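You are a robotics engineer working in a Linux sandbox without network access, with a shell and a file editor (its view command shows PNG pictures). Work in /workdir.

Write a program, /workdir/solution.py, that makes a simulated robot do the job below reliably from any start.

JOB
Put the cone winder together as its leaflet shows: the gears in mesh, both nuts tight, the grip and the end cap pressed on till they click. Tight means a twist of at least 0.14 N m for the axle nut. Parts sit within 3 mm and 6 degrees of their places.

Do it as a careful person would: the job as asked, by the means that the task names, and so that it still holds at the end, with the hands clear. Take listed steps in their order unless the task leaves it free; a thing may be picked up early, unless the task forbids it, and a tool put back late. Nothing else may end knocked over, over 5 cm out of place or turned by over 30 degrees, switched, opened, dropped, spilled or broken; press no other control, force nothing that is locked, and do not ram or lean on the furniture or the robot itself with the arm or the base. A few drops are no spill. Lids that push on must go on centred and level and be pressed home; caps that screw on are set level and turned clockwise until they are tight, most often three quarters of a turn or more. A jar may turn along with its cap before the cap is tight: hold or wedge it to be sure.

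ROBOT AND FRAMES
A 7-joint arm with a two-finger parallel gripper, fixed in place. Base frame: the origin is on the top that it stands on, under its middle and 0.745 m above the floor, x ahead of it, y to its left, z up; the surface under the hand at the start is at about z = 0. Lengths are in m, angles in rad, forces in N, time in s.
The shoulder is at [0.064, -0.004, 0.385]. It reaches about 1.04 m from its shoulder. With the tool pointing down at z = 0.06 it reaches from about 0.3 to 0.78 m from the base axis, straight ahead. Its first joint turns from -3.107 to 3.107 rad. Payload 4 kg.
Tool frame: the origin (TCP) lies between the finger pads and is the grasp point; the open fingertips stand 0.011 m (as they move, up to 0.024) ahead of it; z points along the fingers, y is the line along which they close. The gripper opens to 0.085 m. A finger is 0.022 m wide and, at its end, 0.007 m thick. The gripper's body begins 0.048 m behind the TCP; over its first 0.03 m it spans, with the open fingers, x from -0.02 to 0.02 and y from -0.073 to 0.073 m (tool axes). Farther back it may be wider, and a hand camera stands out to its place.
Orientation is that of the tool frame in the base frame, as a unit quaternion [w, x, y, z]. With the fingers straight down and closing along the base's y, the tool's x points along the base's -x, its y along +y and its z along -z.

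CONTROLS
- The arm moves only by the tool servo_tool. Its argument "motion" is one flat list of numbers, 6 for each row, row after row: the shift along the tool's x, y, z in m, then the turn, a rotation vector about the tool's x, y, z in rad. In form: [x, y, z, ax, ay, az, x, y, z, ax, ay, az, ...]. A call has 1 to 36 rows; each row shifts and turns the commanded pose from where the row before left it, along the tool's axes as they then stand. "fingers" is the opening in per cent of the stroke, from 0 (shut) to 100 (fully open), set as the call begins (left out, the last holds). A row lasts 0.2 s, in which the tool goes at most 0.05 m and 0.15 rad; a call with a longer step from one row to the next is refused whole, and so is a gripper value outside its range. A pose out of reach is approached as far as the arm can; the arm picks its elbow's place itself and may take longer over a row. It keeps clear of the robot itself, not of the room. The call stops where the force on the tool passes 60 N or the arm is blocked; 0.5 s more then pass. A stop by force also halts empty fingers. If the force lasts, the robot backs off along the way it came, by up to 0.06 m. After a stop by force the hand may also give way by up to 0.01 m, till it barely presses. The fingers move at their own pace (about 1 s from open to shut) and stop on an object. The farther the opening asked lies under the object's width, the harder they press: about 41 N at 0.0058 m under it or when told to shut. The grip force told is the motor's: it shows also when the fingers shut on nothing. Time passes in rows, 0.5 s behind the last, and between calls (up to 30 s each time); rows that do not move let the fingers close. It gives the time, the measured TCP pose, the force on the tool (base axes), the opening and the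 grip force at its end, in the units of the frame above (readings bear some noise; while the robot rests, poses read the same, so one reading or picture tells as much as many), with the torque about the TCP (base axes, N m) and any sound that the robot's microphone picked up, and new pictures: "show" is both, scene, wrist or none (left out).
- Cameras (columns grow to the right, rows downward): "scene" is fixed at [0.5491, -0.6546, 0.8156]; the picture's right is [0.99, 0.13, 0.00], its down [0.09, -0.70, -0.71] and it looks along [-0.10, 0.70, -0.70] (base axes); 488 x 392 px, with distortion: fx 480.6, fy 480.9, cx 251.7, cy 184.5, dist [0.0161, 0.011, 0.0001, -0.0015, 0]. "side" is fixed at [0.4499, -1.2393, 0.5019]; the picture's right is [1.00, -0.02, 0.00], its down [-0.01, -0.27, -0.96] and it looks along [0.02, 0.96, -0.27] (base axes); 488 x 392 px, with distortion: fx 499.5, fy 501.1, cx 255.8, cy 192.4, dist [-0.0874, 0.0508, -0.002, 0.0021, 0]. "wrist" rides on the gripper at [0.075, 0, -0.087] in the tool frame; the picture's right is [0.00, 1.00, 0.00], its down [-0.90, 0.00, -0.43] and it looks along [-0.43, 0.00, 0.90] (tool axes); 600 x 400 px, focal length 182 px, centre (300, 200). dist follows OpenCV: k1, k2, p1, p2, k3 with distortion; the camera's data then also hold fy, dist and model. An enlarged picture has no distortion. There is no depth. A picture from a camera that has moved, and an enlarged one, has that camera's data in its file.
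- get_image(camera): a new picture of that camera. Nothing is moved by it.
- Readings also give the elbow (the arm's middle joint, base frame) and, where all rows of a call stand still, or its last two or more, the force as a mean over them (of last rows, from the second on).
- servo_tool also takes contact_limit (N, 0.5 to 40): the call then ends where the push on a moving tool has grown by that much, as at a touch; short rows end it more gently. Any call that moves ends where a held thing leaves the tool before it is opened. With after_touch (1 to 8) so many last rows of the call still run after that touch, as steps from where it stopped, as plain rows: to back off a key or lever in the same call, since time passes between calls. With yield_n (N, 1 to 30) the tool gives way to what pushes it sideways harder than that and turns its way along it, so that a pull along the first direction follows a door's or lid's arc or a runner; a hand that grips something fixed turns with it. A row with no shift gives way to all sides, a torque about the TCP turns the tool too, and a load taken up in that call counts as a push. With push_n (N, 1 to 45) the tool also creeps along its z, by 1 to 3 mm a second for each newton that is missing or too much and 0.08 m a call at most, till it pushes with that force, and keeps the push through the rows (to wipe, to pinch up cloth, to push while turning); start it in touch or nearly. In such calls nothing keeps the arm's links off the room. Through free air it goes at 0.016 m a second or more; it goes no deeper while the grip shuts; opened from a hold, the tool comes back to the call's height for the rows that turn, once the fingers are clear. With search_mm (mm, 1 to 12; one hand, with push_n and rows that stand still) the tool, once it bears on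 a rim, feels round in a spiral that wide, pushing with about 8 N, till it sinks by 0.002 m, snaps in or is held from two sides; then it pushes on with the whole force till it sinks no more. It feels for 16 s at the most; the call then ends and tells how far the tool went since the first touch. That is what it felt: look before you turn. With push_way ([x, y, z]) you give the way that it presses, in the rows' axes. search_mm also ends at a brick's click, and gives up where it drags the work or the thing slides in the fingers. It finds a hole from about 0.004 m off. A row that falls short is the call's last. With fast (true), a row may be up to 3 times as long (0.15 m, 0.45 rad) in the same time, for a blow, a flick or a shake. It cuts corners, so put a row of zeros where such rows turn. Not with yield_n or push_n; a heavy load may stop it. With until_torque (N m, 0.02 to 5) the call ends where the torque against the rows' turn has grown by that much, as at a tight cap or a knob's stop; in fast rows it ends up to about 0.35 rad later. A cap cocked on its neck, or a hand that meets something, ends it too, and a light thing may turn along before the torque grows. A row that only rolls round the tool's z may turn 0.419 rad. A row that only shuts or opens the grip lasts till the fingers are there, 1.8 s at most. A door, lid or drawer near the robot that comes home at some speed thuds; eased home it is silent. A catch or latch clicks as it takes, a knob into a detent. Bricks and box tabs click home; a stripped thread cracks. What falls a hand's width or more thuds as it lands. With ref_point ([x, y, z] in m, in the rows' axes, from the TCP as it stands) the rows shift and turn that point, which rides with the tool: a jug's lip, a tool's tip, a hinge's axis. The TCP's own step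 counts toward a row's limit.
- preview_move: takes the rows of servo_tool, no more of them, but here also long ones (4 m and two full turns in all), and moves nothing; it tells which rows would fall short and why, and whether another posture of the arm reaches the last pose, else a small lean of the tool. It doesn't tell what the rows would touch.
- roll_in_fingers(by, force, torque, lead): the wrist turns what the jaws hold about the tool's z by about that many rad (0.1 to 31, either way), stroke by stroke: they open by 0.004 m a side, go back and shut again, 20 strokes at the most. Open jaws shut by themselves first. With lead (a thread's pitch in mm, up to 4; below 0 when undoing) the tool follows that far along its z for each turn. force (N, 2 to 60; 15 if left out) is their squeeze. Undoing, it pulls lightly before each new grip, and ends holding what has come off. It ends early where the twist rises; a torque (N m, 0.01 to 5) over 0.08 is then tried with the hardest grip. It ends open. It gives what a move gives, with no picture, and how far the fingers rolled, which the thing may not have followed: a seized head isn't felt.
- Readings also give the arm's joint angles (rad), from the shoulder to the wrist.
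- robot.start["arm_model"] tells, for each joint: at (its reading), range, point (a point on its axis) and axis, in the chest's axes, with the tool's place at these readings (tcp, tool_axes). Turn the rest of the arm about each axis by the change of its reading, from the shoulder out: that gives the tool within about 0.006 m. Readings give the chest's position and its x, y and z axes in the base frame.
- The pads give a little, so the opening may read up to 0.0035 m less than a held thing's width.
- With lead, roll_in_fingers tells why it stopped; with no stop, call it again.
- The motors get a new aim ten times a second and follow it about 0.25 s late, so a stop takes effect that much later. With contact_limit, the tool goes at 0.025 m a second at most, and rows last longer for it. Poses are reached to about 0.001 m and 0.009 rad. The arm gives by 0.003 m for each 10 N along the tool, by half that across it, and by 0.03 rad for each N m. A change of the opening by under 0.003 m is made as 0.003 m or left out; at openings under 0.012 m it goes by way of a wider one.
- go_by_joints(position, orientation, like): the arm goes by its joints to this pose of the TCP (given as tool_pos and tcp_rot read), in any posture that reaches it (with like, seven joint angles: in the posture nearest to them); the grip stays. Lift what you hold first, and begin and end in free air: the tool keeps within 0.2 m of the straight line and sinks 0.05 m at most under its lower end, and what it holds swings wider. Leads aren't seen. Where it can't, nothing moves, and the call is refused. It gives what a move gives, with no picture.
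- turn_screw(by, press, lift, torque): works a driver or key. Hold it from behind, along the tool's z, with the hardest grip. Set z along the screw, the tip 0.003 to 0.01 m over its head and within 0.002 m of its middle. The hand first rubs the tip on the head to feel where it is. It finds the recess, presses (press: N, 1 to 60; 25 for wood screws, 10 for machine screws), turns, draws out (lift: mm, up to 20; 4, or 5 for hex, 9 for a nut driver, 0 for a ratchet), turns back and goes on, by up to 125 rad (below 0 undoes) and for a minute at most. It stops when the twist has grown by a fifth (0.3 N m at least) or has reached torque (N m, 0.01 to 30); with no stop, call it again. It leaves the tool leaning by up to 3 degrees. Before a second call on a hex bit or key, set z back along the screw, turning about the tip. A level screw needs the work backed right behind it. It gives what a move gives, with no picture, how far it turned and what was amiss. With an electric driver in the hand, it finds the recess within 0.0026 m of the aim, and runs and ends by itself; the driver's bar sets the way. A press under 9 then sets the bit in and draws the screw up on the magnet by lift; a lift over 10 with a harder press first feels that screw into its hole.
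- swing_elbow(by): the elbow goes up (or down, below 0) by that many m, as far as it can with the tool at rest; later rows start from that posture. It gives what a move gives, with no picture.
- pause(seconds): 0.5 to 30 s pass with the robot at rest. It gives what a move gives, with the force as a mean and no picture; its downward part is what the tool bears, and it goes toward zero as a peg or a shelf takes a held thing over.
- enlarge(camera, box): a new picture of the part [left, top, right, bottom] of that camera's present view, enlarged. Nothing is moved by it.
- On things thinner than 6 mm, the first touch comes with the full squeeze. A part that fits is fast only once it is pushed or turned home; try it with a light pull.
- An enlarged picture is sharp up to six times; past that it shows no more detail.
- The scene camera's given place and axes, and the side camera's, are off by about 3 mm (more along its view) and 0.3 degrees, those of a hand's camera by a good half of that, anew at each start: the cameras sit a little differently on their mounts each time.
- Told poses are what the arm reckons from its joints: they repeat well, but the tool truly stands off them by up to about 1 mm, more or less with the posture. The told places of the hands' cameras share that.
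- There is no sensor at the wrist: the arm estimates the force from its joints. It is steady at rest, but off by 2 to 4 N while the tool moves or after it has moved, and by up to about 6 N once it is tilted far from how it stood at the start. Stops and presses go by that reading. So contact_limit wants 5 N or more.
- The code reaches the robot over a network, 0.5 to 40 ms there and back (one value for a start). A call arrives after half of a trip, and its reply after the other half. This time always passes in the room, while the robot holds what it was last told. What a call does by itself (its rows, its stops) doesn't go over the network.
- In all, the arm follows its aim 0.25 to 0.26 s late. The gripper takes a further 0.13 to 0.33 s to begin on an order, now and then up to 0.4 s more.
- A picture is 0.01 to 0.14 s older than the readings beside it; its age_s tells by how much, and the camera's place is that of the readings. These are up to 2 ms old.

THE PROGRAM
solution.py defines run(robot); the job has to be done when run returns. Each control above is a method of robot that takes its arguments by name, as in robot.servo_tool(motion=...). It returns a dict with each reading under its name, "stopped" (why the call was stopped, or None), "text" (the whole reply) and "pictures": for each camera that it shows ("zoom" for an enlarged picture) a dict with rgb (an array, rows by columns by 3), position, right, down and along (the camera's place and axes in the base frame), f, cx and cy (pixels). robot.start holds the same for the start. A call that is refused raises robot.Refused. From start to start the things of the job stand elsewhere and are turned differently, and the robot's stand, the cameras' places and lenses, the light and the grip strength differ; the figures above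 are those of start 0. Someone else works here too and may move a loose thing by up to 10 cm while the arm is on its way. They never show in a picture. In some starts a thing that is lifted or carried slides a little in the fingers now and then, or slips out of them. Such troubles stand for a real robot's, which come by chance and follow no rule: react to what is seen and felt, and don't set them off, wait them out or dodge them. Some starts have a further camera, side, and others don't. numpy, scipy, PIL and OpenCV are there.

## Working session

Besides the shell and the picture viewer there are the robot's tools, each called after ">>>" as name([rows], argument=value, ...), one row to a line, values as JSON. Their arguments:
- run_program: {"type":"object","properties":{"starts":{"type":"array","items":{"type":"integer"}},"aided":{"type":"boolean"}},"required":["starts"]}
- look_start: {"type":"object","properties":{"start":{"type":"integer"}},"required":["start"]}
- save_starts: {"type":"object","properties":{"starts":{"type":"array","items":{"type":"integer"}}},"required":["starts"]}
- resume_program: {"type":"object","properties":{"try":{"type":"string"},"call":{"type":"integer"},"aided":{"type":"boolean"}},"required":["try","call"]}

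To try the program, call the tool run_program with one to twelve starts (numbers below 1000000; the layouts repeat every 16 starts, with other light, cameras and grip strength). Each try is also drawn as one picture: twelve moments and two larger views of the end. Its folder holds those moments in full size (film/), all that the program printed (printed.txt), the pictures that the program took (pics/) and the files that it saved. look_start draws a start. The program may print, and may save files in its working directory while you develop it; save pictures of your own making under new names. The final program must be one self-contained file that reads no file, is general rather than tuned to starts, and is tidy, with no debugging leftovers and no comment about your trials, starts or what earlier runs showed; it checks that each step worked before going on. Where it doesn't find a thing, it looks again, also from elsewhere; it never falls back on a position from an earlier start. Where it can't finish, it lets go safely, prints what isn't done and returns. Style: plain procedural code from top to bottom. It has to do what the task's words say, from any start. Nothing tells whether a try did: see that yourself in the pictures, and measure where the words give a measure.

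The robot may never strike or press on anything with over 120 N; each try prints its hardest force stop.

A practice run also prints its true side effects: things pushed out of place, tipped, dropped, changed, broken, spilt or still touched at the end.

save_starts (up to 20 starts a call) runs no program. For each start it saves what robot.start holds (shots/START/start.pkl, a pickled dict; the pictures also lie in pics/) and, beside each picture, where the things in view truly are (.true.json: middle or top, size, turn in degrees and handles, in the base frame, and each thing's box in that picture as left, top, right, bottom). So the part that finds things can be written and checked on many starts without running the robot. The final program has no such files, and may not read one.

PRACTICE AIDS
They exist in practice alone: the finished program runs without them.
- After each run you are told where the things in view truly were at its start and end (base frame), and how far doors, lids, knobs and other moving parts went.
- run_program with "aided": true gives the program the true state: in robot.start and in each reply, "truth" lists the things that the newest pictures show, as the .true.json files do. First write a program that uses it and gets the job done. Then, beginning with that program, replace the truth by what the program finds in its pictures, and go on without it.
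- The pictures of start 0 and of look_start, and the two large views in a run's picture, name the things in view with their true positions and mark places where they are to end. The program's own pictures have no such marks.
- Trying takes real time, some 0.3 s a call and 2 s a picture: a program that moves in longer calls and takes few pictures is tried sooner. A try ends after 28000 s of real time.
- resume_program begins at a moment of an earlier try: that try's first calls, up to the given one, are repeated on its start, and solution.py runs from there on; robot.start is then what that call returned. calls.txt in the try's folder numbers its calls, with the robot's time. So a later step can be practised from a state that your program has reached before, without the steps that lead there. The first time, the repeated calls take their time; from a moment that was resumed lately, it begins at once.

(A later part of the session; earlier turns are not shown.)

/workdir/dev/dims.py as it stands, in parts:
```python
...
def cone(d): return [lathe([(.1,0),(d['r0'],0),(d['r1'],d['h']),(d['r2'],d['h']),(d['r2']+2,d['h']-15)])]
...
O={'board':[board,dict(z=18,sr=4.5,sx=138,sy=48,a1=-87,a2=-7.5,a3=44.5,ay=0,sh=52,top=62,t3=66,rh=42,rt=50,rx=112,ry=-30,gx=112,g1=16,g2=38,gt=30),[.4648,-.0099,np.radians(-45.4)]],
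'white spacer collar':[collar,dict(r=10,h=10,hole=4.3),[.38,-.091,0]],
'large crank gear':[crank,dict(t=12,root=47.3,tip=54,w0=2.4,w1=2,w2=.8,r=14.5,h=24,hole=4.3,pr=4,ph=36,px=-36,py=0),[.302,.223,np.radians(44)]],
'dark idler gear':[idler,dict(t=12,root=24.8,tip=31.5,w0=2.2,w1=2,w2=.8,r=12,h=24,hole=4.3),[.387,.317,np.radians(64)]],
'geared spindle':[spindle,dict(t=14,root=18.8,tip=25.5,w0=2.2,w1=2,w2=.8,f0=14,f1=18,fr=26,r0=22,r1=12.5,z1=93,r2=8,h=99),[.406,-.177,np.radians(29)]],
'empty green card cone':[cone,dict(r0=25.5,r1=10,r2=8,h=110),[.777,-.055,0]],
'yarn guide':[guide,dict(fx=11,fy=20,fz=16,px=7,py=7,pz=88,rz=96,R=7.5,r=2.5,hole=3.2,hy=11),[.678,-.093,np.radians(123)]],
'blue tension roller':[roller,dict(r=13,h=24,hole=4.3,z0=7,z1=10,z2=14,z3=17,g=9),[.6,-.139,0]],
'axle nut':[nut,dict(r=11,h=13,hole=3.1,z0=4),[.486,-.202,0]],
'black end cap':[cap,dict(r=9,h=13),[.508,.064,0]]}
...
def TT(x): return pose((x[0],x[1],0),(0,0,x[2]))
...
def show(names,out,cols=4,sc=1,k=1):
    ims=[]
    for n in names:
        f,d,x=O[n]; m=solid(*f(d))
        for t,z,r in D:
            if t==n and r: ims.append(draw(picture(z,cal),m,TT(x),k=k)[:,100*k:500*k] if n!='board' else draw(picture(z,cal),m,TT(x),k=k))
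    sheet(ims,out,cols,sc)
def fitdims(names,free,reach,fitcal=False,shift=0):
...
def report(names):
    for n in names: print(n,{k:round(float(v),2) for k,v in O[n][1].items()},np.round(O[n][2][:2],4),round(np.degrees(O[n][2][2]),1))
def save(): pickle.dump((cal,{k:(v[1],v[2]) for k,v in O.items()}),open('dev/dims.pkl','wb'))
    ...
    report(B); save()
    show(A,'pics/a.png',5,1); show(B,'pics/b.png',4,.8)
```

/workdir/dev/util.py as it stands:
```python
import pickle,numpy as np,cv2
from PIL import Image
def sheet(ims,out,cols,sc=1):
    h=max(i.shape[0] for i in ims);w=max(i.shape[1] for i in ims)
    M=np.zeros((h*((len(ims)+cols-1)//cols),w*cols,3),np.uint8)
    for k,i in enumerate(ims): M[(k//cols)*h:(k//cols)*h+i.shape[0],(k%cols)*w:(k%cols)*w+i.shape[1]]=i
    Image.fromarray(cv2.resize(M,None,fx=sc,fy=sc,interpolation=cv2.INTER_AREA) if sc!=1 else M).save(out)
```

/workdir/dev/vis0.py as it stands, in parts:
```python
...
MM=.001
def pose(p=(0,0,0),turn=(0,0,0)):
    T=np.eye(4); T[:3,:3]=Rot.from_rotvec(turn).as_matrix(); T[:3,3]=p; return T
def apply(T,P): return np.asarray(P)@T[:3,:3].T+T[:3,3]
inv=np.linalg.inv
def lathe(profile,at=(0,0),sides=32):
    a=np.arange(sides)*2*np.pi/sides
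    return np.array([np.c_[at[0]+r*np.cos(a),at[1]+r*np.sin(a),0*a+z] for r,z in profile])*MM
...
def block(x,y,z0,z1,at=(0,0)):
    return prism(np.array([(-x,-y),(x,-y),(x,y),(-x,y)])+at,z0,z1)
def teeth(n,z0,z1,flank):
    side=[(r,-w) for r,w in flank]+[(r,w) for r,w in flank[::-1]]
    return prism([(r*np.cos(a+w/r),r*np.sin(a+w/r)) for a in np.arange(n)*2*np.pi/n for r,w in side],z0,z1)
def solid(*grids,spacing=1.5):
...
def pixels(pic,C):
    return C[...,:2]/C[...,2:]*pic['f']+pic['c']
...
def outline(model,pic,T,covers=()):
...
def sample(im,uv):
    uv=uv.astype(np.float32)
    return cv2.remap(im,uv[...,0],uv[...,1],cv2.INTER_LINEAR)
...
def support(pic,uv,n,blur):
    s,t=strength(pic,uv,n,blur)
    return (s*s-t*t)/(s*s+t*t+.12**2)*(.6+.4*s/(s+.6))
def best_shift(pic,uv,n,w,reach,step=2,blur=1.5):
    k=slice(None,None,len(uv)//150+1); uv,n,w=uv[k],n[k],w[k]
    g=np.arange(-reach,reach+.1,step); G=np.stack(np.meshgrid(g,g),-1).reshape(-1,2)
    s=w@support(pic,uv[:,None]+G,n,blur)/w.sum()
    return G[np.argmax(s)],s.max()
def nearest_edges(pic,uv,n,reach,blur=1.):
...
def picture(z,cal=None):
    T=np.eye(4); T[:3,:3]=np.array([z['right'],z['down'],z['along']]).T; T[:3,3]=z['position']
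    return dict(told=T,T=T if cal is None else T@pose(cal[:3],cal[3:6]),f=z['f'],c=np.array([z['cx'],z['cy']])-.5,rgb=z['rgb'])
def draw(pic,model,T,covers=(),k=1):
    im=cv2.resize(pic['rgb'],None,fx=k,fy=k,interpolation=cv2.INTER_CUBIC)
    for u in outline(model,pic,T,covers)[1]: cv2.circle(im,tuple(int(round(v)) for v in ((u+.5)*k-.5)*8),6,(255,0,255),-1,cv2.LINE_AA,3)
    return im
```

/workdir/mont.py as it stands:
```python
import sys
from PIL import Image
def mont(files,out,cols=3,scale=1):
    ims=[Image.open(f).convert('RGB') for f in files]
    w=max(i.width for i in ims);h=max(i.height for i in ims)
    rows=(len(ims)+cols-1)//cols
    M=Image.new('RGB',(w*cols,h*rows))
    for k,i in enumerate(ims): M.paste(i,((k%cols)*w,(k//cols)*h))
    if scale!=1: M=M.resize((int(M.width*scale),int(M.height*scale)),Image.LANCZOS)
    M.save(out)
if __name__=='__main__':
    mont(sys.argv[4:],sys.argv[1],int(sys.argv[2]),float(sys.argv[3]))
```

View /workdir/pics/a.png

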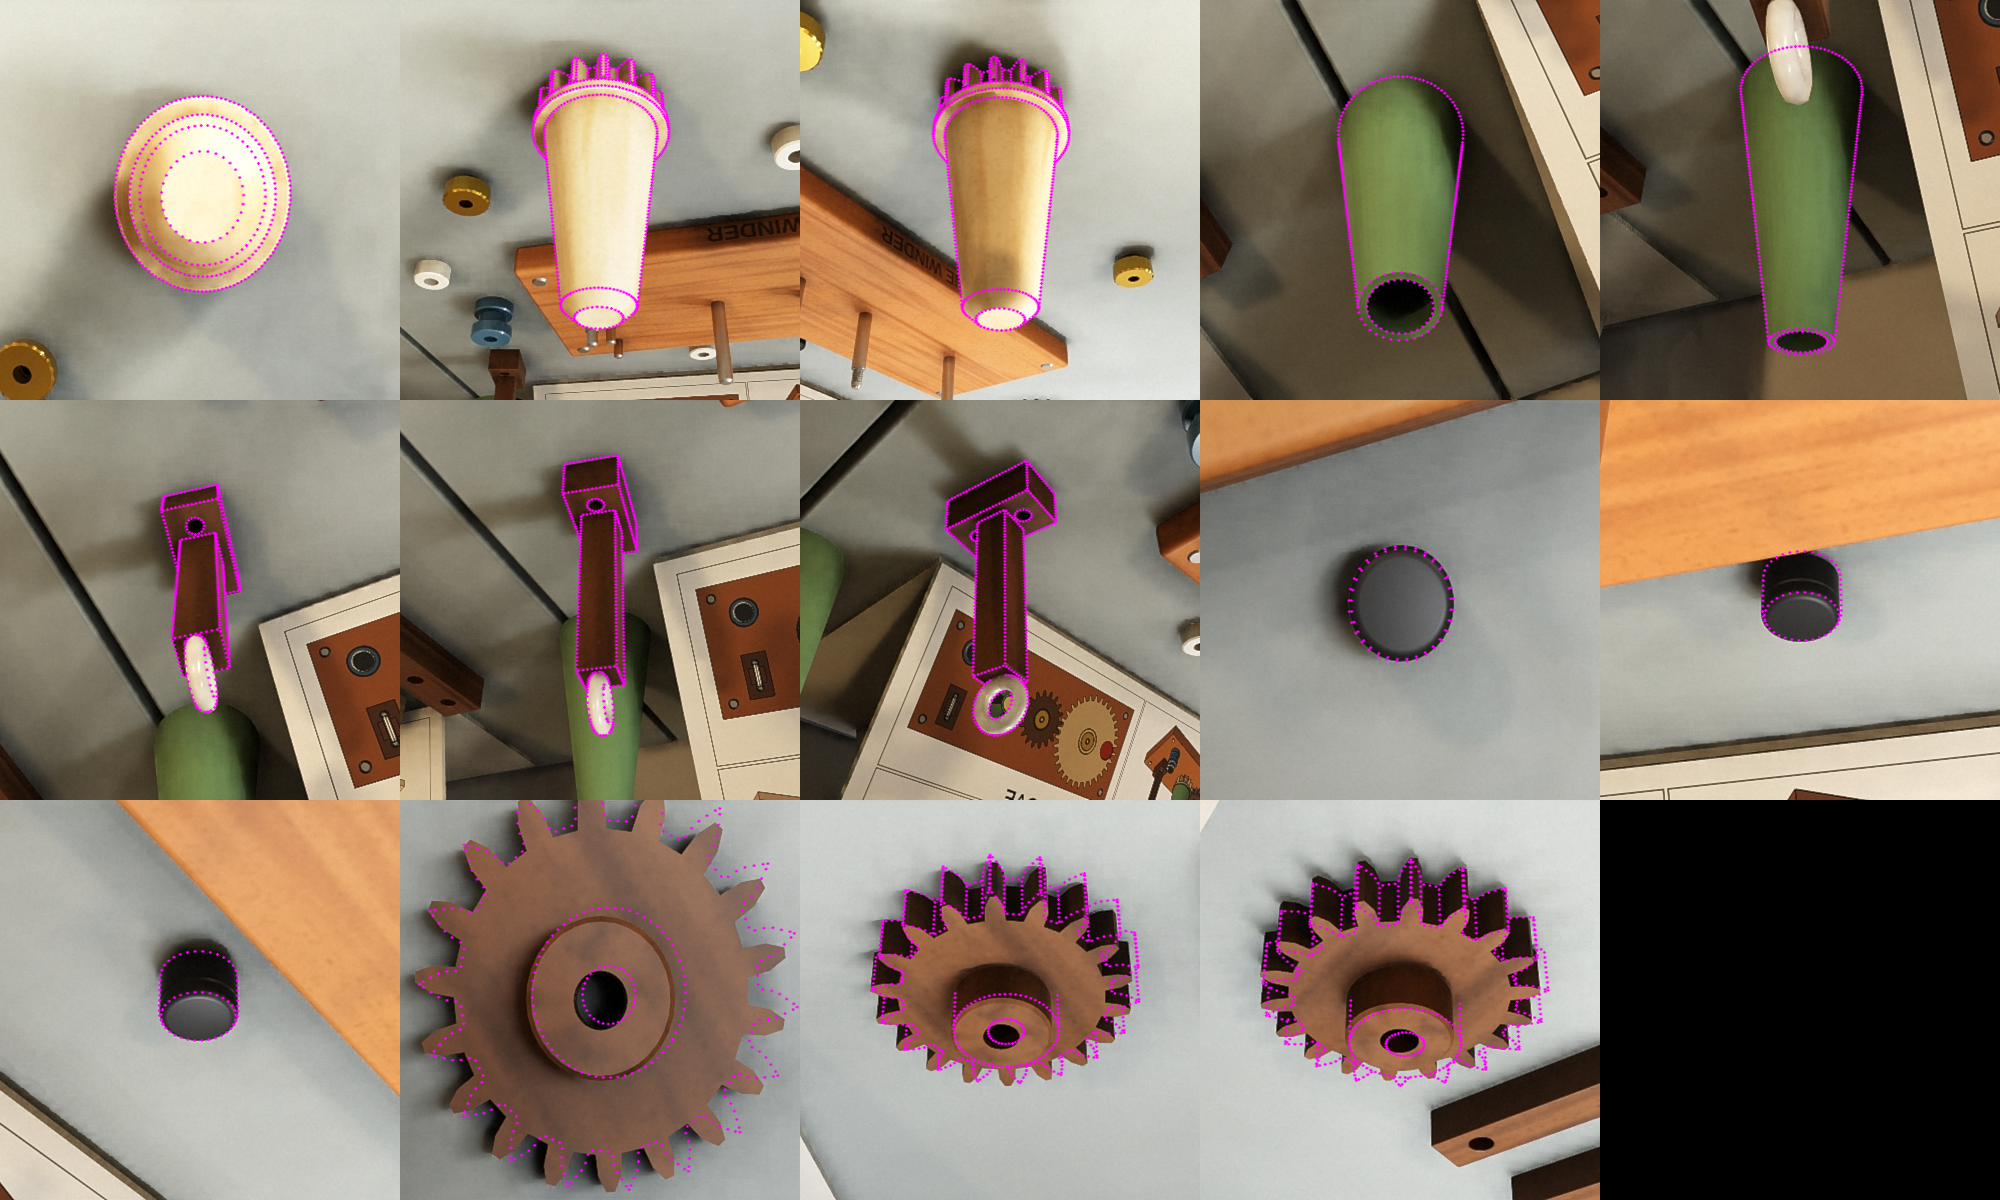

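```bash
cd /workdir; cat > dev/dims3.py <<'EOF'
import sys; sys.path.insert(0,'dev')
import dims; from dims import *
O['dark idler gear'][2]=[.3888,.3166,np.radians(74)]; O['dark idler gear'][1].update(tip=31.8,w0=2.4,w1=2,w2=.9,r=12)
n='dark idler gear'; m=solid(*O[n][0](O[n][1])); pic=picture([d[1] for d in D if d[0]==n][0],cal)
sc=[(best_shift(pic,*outline(m,pic,TT([.3888,.3166,np.radians(a)]))[1:],8)[1],a) for a in range(54,75,2)]; print(np.round(sc,2).tolist())
O[n][2][2]=np.radians(max(sc)[1])
A=['white spacer collar','dark idler gear','blue tension roller','axle nut','large crank gear','board','geared spindle','yarn guide']
fitdims(A,lambda n,k:False,4,False,8)
for r in (5,3,3): fitdims(A,lambda n,k:n=='board' or k not in('h','ph'),r,True)
report(A); save()
show(['large crank gear','dark idler gear'],'pics/a.png',5,1); show(['board'],'pics/b.png',4,.8)
EOF
python3 dev/dims3.py
```

```text
[[0.71, 54.0], [0.46, 56.0], [0.28, 58.0], [0.2, 60.0], [0.17, 62.0], [0.21, 64.0], [0.28, 66.0], [0.22, 68.0], [0.28, 70.0], [0.34, 72.0], [0.72, 74.0]]
rms 0.205 cal [ 0.07  2.48 -0.31  1.77 -1.28 -0.49]
rms 0.208 cal [ 0.15  2.56 -0.27  2.26 -1.73 -0.56]
rms 0.181 cal [ 0.15  2.54 -0.25  2.17 -1.8  -0.46]
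rms 0.181 cal [ 0.16  2.53 -0.23  2.14 -1.86 -0.45]
white spacer collar {'r': 10.09, 'h': 10.0, 'hole': 4.23} [ 0.3823 -0.0917] 4.6
dark idler gear {'t': 12.09, 'root': 25.19, 'tip': 31.75, 'w0': 2.34, 'w1': 2.22, 'w2': 0.82, 'r': 12.0, 'h': 24.0, 'hole': 4.3} [0.3888 0.3167] 74.3
blue tension roller {'r': 13.05, 'h': 24.0, 'hole': 4.1, 'z0': 7.2, 'z1': 9.03, 'z2': 14.0, 'z3': 16.83, 'g': 9.23} [ 0.6015 -0.1395] -4.8
axle nut {'r': 10.97, 'h': 13.0, 'hole': 3.23, 'z0': 4.47} [ 0.4882 -0.203 ] 0.2
large crank gear {'t': 11.77, 'root': 47.72, 'tip': 54.31, 'w0': 2.4, 'w1': 2.31, 'w2': 0.88, 'r': 14.88, 'h': 24.0, 'hole': 4.13, 'pr': 3.94, 'ph': 36.0, 'px': -37.08, 'py': 0.03} [0.3038 0.2224] 44.3
board {'z': 17.23, 'sr': 4.54, 'sx': 138.33, 'sy': 48.27, 'a1': -88.13, 'a2': -7.38, 'a3': 44.22, 'ay': -0.08, 'sh': 53.65, 'top': 64.09, 't3': 66.61, 'rh': 42.98, 'rt': 51.4, 'rx': 112.01, 'ry': -30.09, 'gx': 112.02, 'g1': 15.95, 'g2': 37.95, 'gt': 30.21} [ 0.465  -0.0109] -45.0
geared spindle {'t': 14.04, 'root': 18.87, 'tip': 25.5, 'w0': 2.53, 'w1': 2.02, 'w2': 0.97, 'f0': 15.62, 'f1': 19.17, 'fr': 27.2, 'r0': 22.61, 'r1': 12.75, 'z1': 94.67, 'r2': 8.07, 'h': 99.24} [ 0.4073 -0.1772] 29.4
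yarn guide {'fx': 10.82, 'fy': 19.66, 'fz': 16.29, 'px': 6.82, 'py': 6.58, 'pz': 86.76, 'rz': 96.31, 'R': 7.85, 'r': 2.67, 'hole': 3.39, 'hy': 10.87} [ 0.6793 -0.0933] 122.6
```

View /workdir/pics/a.png

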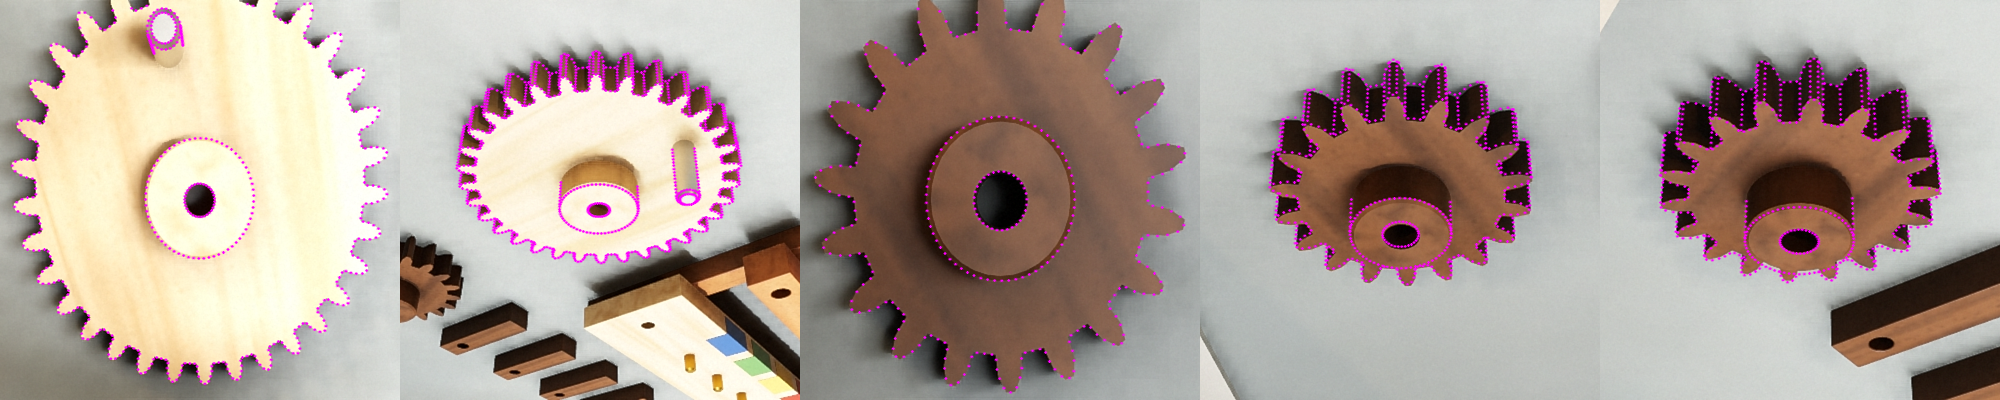

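View /workdir/pics/b.png

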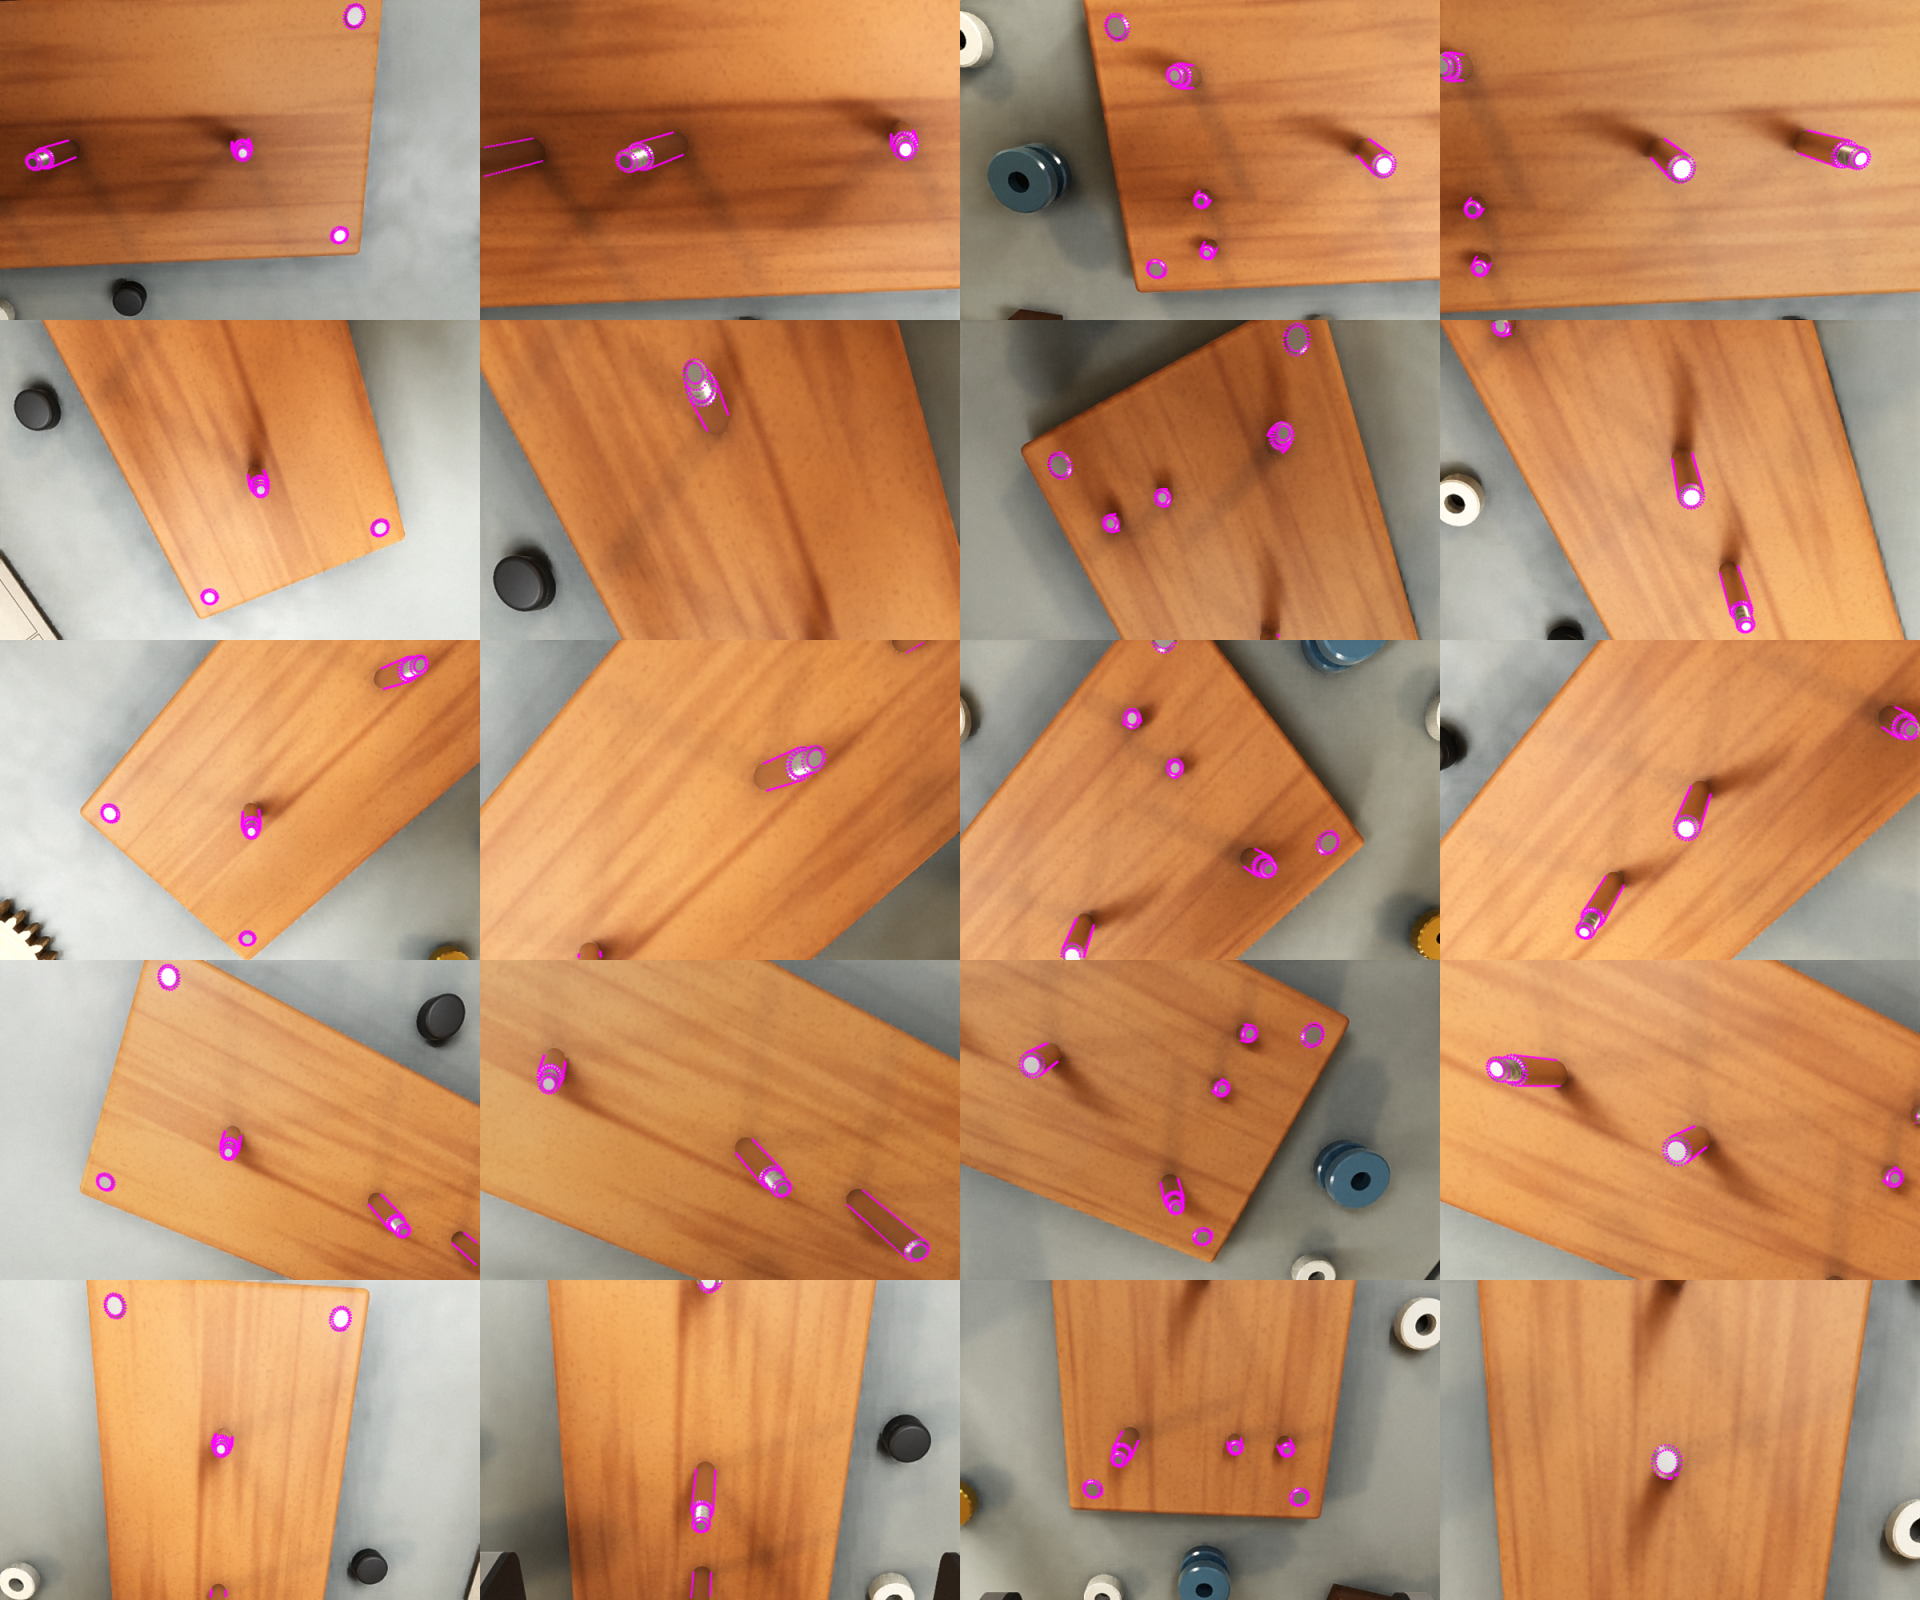

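```bash
cd /workdir
cat > dev/core.py <<'EOF'
from vis0 import *
import pickle, time
S={}
def wrap(a,period=2*np.pi): return (a+period/2)%period-period/2
def unit(a): return np.array([np.cos(a),np.sin(a),0.])
def flat(p,yaw=0.): return pose(p,(0,0,yaw))
def yaw_of(T): return np.arctan2(T[1,0],T[0,0])
def hand_pose(p,yaw,tilt=0.): return flat(p,yaw)@pose(turn=(np.pi,0,0))@pose(turn=(0,tilt,0))
def tool():
    w,x,y,z=S['r']['tcp_rot']; return pose(S['r']['tool_pos'],Rot.from_quat([x,y,z,w]).as_rotvec())
def brief(r): return ' | '.join(l for l in r['text'].split('\n') if not l.startswith(('chest','elbow','joint')))
def servo(poses,**kw):
    for k in range(0,len(poses),36):
        rows=[]
        for T in poses[k:k+36]:
            D=inv(S['aim'])@T; rows+=[*D[:3,3],*Rot.from_matrix(D[:3,:3]).as_rotvec()]; S['aim']=T
        r=S['r']=S['robot'].servo_tool(motion=[float(v) for v in rows],**kw)
        e=(tool()-S['aim'])[:3,3]
        if S.get('v'): print('   ',np.round(e*1e3,1),brief(r))
        if r['stopped'] or 'push_n' in kw or np.linalg.norm(e)>.004: S['aim']=tool(); break
    return r
def line(A,B,step=.04):
    v=Rot.from_matrix(A[:3,:3].T@B[:3,:3]).as_rotvec(); d=B[:3,3]-A[:3,3]
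    n=max(1,int(np.ceil(max(np.linalg.norm(d)/step,np.linalg.norm(v)/.14))))
    return [pose(d*t)@A@pose(turn=v*t) for t in np.arange(1,n+1)/n]
def move(T,step=.04,**kw): return servo(line(S['aim'],T,step)+[T],**kw)
def coords(T):
    p=T[:3,3]; b=np.arctan2(p[1],p[0]); yaw=np.arctan2(T[0,1],-T[1,1])
    return np.array([np.hypot(p[0],p[1]),b,p[2],wrap(yaw-b),np.arctan2(T[2,0],-T[2,2])])
def travel(T,z=.2):
    a,b=coords(S['aim']),coords(T); z=max(z,b[2]); path=[]
    up=a.copy(); up[2]=max(z,a[2]); over=b.copy(); over[2]=z
    for u,v in ((a,up),(up,over),(over,b)):
        d=v-u; n=max(1,int(np.ceil(max(np.linalg.norm([d[0],d[1]*max(u[0],v[0]),d[2]])/.045,(abs(d[1]+d[3])+abs(d[4]))/.14))))
        for c in u+d*np.arange(1,n+1)[:,None]/n: path.append(hand_pose(c[0]*unit(c[1])+[0,0,c[2]],c[1]+c[3],c[4]))
    return servo(path+[T])
def fingers(gap): return servo([S['aim']],fingers=float(np.clip(gap/.085*100,0,100)))
def tip(gap): return np.sqrt(.0571**2-(gap/2-.005)**2)-.0325
def snap(P=None,span=None,camera='wrist'):
    base=S['wrist']; box=[0,0,600,400]
    if camera!='wrist': box=[0,0,488,392]
    elif P is not None:
        C=apply(inv(tool()@S['mount']),P); u=pixels(base,C); k=np.clip(span/C[2]*base['f']/400,1/6,1)
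        half=np.array([300,200])*k; u=np.clip(u,half,[600,400]-half); box=[*(u-half),*(u+half)]
    z=S['robot'].enlarge(camera=camera,box=[float(v) for v in box])
    S['truth']=z.get('truth')
    pic=picture(z['pictures']['zoom'],S['cal'] if camera=='wrist' else None); pic['tool']=tool(); pic['gap']=S['r']['finger_gap']; return pic
def ortho(pic,centre,half,res,z,im=None):
    g=np.arange(-half,half,res); X,Y=np.meshgrid(centre[0]+g,centre[1]+g)
    C=apply(inv(pic['T']),np.stack([X,Y,0*X+z],-1)); uv=pixels(pic,C); h,w=pic['rgb'].shape[:2]
    ok=(C[...,2]>.05)&(uv>0).all(-1)&(uv<[w-1,h-1]).all(-1)
    return sample(pic['rgb'] if im is None else im,np.where(ok[...,None],uv,0)),ok
def rough_board(pics,centre=(0,0),half=1.,res=.005):
    score=0
    for pic in pics:
        im,ok=ortho(pic,centre,half,res,.018); im=im.astype(np.float32)+6
        warm=np.log(im[...,0]/im[...,2]); red=np.log(im[...,0]/im[...,1])
        score=score+ok*(np.clip(np.minimum((warm-.6)/.3,(red-.28)/.15),0,1)-.5)
    g=np.arange(-.19,.191,res); X,Y=np.meshgrid(g,g); best=(-9,)
    for a in np.radians(np.arange(0,180,3)):
        u,v=np.abs(X*np.cos(a)+Y*np.sin(a)),np.abs(Y*np.cos(a)-X*np.sin(a))
        inside=(u<.15)&(v<.06); ring=(u<.175)&(v<.085)&~inside
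        s=cv2.filter2D(score.astype(np.float32),-1,(inside/inside.sum()-ring/ring.sum()).astype(np.float32),borderType=cv2.BORDER_CONSTANT)
        j,i=np.unravel_index(np.argmax(s),s.shape)
        best=max(best,(s[j,i],centre[0]-half+i*res,centre[1]-half+j*res,a))
    return flat((best[1],best[2],0),best[3]),best[0]/len(pics)
def fit(model,pics,T0,spread,frame=None,covers=(),shift=0,reaches=(5,3,2.5),camera=None):
    F=pose(T0[:3,3]) if frame is None else frame
    spread=np.r_[spread,np.zeros(6) if camera is None else camera]; free=np.flatnonzero(spread)
    def place(x,pic):
        v=np.zeros(12); v[free]=x*spread[free]
        T=F@pose(v[:3],v[3:6])@inv(F)@T0
        return (T if pic is None or camera is None else pic['T']@inv(pic['T']@pose(v[6:9],v[9:]))@T),v[6:]
    x=np.zeros(len(free))
    for reach in reaches:
        seen=[]
        for pic in pics:
            i,uv,n,w=outline(model,pic,place(x,pic)[0],covers)
            if len(i)<8: continue
            if shift: uv=uv+best_shift(pic,uv,n,w,shift)[0]
            off,q=nearest_edges(pic,uv,n,reach)
            seen.append((pic,model['points'][i],uv+off[:,None]*n,n,np.sqrt(q*np.minimum(w,6)/6)))
        if not seen: return T0,0.,np.zeros(6)
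        def misfit(x):
            r=np.concatenate([q*np.sum((pixels(pic,apply(inv(pic['T'])@place(x,pic)[0],P))-uv)*n,1) for pic,P,uv,n,q in seen])
            c=reach/3
            return np.r_[np.sign(r)*c*np.sqrt(np.log1p((r/c)**2)),2*x]
        x=least_squares(misfit,x,max_nfev=10,diff_step=None,method='lm').x; shift=0
    sc=[]
    for pic in pics:
        i,uv,n,w=outline(model,pic,place(x,pic)[0],covers)
        if len(i)>=8: sc.append(w@support(pic,uv[:,None],n,1.2)[:,0]/w.sum())
    T,cam=place(x,None)
    return T,(np.mean(sc) if sc else 0.),cam
Z=18
def stepped(at,sh,top): return lathe([(4,Z),(4,sh-.6),(3.4,sh),(3,sh),(3,top-1),(2,top),(.1,top)],at,24)
PINS=[stepped((-88,0),53.5,64.3),stepped((-7.4,0),53.5,64.3),lathe([(4,Z),(4,65.6),(2.8,66.8),(.1,66.8)],(44.2,0),24),stepped((112,-30),43.2,51.7)]+[lathe([(3,Z),(3,29.5),(2,30.5),(.1,30.5)],(112,y),24) for y in(16,38)]
SCREWS=[lathe([(4.5,Z-1),(4.5,Z-.4),(3.5,Z+.6),(.1,Z+.6)],(a*138.2,b*48.15),24) for a in(-1,1) for b in(-1,1)]
BOARD=solid(*PINS,*SCREWS)
def gear(n,z1):
    r=1.6*n; return teeth(n,0,z1,[(r-3.55,2.4),(r-.2,2.25),(r+3.05,.85)])
a=np.linspace(-np.pi,np.pi,13)
CRANK_PIN=lathe([(4,12),(4,35),(3,36),(.1,36)],(-37,0),24)
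SHAPES={'collar':[lathe([(.1,0),(10,0),(10,10),(4.25,10),(4.25,1)])],
'crank':[gear(32,12),lathe([(15,12),(15,24),(4.2,24),(4.2,12)]),CRANK_PIN],
'idler':[gear(18,12),lathe([(12,12),(12,24),(4.25,24),(4.25,12)])],
'nut':[lathe([(.1,0),(7,0),(7,4.5),(11,4.5),(11,12.4),(10.4,13),(3.2,13),(3.2,1)])],
'grip':[lathe([(.1,0),(8,0),(8,20),(11.5,34),(11.5,40),(9,46),(5,48),(.1,48)])],
'spindle':[gear(14,14),lathe([(.1,15.6),(27.2,15.6),(27.2,19.2),(22.6,19.2),(12.75,94.7),(8.1,99.2),(.1,99.2)])],
'roller':[lathe([(.1,0),(13,0),(13,7.2),(9.2,9.5),(9.2,14.5),(13,16.8),(13,23.2),(12.2,24),(4.15,24),(4.15,1)])],
'cap':[lathe([(.1,0),(9,0),(9,11),(8.55,12.05),(7.5,12.5),(.1,12.5)])],
'guide':[block(10.9,19.8,0,16.2),block(6.8,6.7,16.2,86.8),apply(pose((0,0,.0963),(0,np.pi/2,0)),lathe(np.c_[7.85+2.67*np.cos(a),2.67*np.sin(a)],sides=24))]+[lathe([(3.5,16.22),(3.4,16.22),(3.4,15)],(0,s*11),16) for s in(-1,1)],
'cone':[lathe([(.1,0),(25.4,0),(10.5,110.3),(8.4,110.3),(10.4,95)])]}
MODELS={k:solid(*v) for k,v in SHAPES.items()}
TEETH={'crank':32,'idler':18,'spindle':14}
HOLD={'collar':(.020,.0025),'crank':(.030,.014),'idler':(.024,.014),'nut':(.022,.0035),'grip':(.023,.02),'spindle':(.0346,.06),'roller':(.026,.003),'cap':(.018,.0025),'guide':(.0136,.045),'cone':(.029,.08)}
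HEIGHT={k:m['points'][:,2].max() for k,m in MODELS.items()}
RADIUS={k:np.hypot(*m['points'][:,:2].T).max() for k,m in MODELS.items()}
def finger_cover(pic,gap):
    z=tip(gap)/MM
    return [(solid(*[block(12.5,9,z-60,z+1.2,(0,s*(gap/2/MM+8.2))) for s in(-1,1)],spacing=99),pic['tool'])]
def calibrate(B,log=print):
    pics=[]; c=apply(B,[0.03,0,.12]); b=np.arctan2(c[1],c[0])
    for j in (-2.5,-1.,.6,2.2):
        travel(hand_pose(c,b+j),.12)
        for x in (.085,-.045): pics.append(snap(apply(B,[x,0,.035]),.13))
    for p in pics: p['cov']=finger_cover(p,p['gap'])
    S['calpics']=pics
    B=max((fit(BOARD,pics,B@flat((0,0,0),a),[.01,.01,0,0,0,.05],shift=40,reaches=(6,)) for a in(0,np.pi)),key=lambda f:f[1])[0]
    B,sc,_=fit(BOARD,pics,B,[.01,.01,0,0,0,.05],shift=16,reaches=(6,))
    B,sc,cam=fit(BOARD,pics,B,[.01,.01,0,0,0,.05],shift=16,reaches=(6,4,3,2.5),camera=[.002]*3+[.003]*3)
    S['cal']=cam; log('board',np.round(B[:3,3],4),np.degrees(yaw_of(B)).round(2),round(sc,2),'cal',np.round(cam*1e3,2))
    return B
def start(robot):
    S.update(robot=robot,r=robot.start,cal=np.zeros(6)); S['aim']=tool()
    S['wrist']=picture(robot.start['pictures']['wrist']); S['mount']=inv(tool())@S['wrist']['T']
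def dump(im):
    from PIL import Image
    S['n']=S.get('n',0)+1; Image.fromarray(im).save(f"dbg_{S['n']:03d}.png")
EOF
cat > dev/e4.py <<'EOF'
import sys; sys.path.insert(0,'/workdir/dev')
from core import *
def run(robot):
    start(robot)
    B,sc=rough_board([snap(camera='scene')]); print(B[:3,3],np.degrees(yaw_of(B)),sc)
    c=B[:3,3]; b=np.arctan2(c[1],c[0])
    travel(hand_pose(c+[0,0,.3],b-2.2),.33)
    B,sc=rough_board([snap(c,.5)],c,.25,.002); print(B[:3,3],np.degrees(yaw_of(B)),sc)
    B=calibrate(B)
    pickle.dump((B,S['cal']),open('/workdir/dev/state.pkl','wb'))
    G=[np.array(t['centre']) for t in robot.start['truth'] if 'grip' in t['name']][0]
    D=[]
    for yaw in (b-2.2,b-1.2,b-.2):
        for off in (0,.15):
            travel(hand_pose(G+(off-.074)*unit(yaw)+[0,0,.12],yaw,-.4*(off>0)),.18); D.append(snap(G,.07))
    pickle.dump(D,open('grip.pkl','wb'))
    sd=robot.start['pictures']['side']; a=np.arctan2(sd['along'][1],sd['along'][0]); H=[]
    for yaw,g in ((a+np.pi/2,.085),(a+np.pi,.085),(a+np.pi,.03)):
        p=apply(B,[0,-.12,.16]); travel(hand_pose(p,yaw),.18); fingers(g)
        u=pixels(picture(sd),apply(inv(picture(sd)['T']),p+[0,0,.07]))
        z=robot.enlarge(camera='side',box=[u[0]-65,u[1]-52,u[0]+65,u[1]+52])['pictures']['zoom']; H.append((picture(z),tool()))
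    pickle.dump(H,open('hand.pkl','wb'))
EOF
cp dev/e4.py solution.py
```

```text
(no output)
```

>>> run_program(starts=[7], aided=true)

```text
start 7: the program ran to its end; ended at 60 s after 37 calls; force stops 0; side effects: none; picture: runs/007_start7/film.png
truly, at the start (base frame, m): white spacer collar middle [0.319, 0.14, 0.005], turned -73.0 degrees; white spacer collar middle [0.187, 0.093, 0.005], turned 147.0 degrees; white spacer collar middle [0.373, 0.204, 0.005], turned 67.0 degrees; large crank gear middle [0.198, 0.316, 0.018], turned -5.0 degrees; dark idler gear middle [0.165, 0.438, 0.012], turned -10.0 degrees; geared spindle middle [0.584, 0.07, 0.05], turned 136.0 degrees; empty green card cone middle [0.632, 0.245, 0.055], turned 58.0 degrees; yarn guide middle [0.646, 0.421, 0.053], turned -101.0 degrees; blue tension roller middle [0.433, 0.082, 0.012], turned -156.0 degrees; axle nut middle [0.312, 0.413, 0.007], turned -29.0 degrees; axle nut middle [0.566, 0.173, 0.007], turned 127.0 degrees; red crank grip middle [0.442, 0.178, 0.024], turned 144.0 degrees; black end cap middle [0.381, 0.111, 0.007], turned 61.0 degrees; shaft lever middle [0.087, 0.5, 0.006], turned 0.0 degrees; shaft lever middle [0.043, 0.5, 0.006], turned 0.0 degrees; cone winder leaflet middle [0.435, 0.564, 0.133], turned 0.0 degrees
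truly, at the end (base frame, m): white spacer collar middle [0.319, 0.14, 0.005], turned -73.0 degrees; white spacer collar middle [0.187, 0.093, 0.005], turned 147.0 degrees; white spacer collar middle [0.373, 0.204, 0.005], turned 67.0 degrees; large crank gear middle [0.198, 0.316, 0.018], turned -5.0 degrees; dark idler gear middle [0.165, 0.438, 0.012], turned -10.0 degrees; geared spindle middle [0.584, 0.07, 0.05], turned 136.0 degrees; empty green card cone middle [0.632, 0.245, 0.055], turned 58.0 degrees; yarn guide middle [0.646, 0.421, 0.053], turned -101.0 degrees; blue tension roller middle [0.433, 0.082, 0.012], turned -156.0 degrees; axle nut middle [0.312, 0.413, 0.007], turned -29.0 degrees; axle nut middle [0.566, 0.173, 0.007], turned 127.0 degrees; red crank grip middle [0.442, 0.178, 0.024], turned 144.0 degrees; black end cap middle [0.381, 0.111, 0.007], turned 61.0 degrees; cone winder leaflet middle [0.435, 0.564, 0.133], turned 0.0 degrees; dark swift arm middle [0.79, 0.365, 0.01], turned 90.0 degrees
[0.44 0.31 0.  ] 0.0 0.5030428
[0.434 0.318 0.   ] 0.0 0.33158135
board [0.4342 0.3208 0.    ] 0.01 0.57 cal [-0.06  1.08  2.33  2.07 -3.25 -1.59]
```

```bash
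cd /workdir; python3 - <<'EOF'
import sys; sys.path.insert(0,'dev')
from core import *; from util import *
D=pickle.load(open('runs/007_start7/grip.pkl','rb')); H=pickle.load(open('runs/007_start7/hand.pkl','rb'))
T,sc,_=fit(MODELS['grip'],D,flat((.442,.178,0)),[.005,.005,0,0,0,0],shift=20); print(T[:3,3],sc)
ims=[]
# picture laid onto the upright plane through the axis, 0.15 mm per px, 5 mm grid
for p in D[1::2]:
    d=T[:3,3]-p['T'][:3,3]; a=np.arctan2(d[1],d[0]); u,z=np.meshgrid(np.arange(-20,20,.15),np.arange(60,-10,-.15))
    P=T[:3,3]+u[...,None]*MM*unit(a-np.pi/2)+z[...,None]*[0,0,MM]
    im=sample(p['rgb'],pixels(p,apply(inv(p['T']),P))); im[::1][(np.abs(wrap(u,5))<.08)|(np.abs(wrap(z,5))<.08)]//=2; ims.append(im)
sheet(ims+[draw(p,MODELS['grip'],T)[:,170:430] for p in D[:4]],'pics/a.png',7)
ims=[]
for k,(p,Tt) in enumerate(H):
    u,z=np.meshgrid(np.arange(-130,130,.5),np.arange(-200,40,.5))
    P=apply(Tt,np.stack([u,0*u,z] if k==0 else [0*u,u,z],-1)*MM)
    im=sample(p['rgb'],pixels(p,apply(inv(p['T']),P))); im=(255*(im/255)**.6).astype(np.uint8); im[(np.abs(wrap(u,20))<.2)|(np.abs(wrap(z,20))<.2)]=(0,160,0); im[(np.abs(u)<.2)|(np.abs(z)<.2)]=(255,0,0); ims.append(im)
sheet(ims,'pics/b.png',3)
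EOF
```

```text
[0.44118982 0.17903455 0.        ] 0.5693737549209826
```

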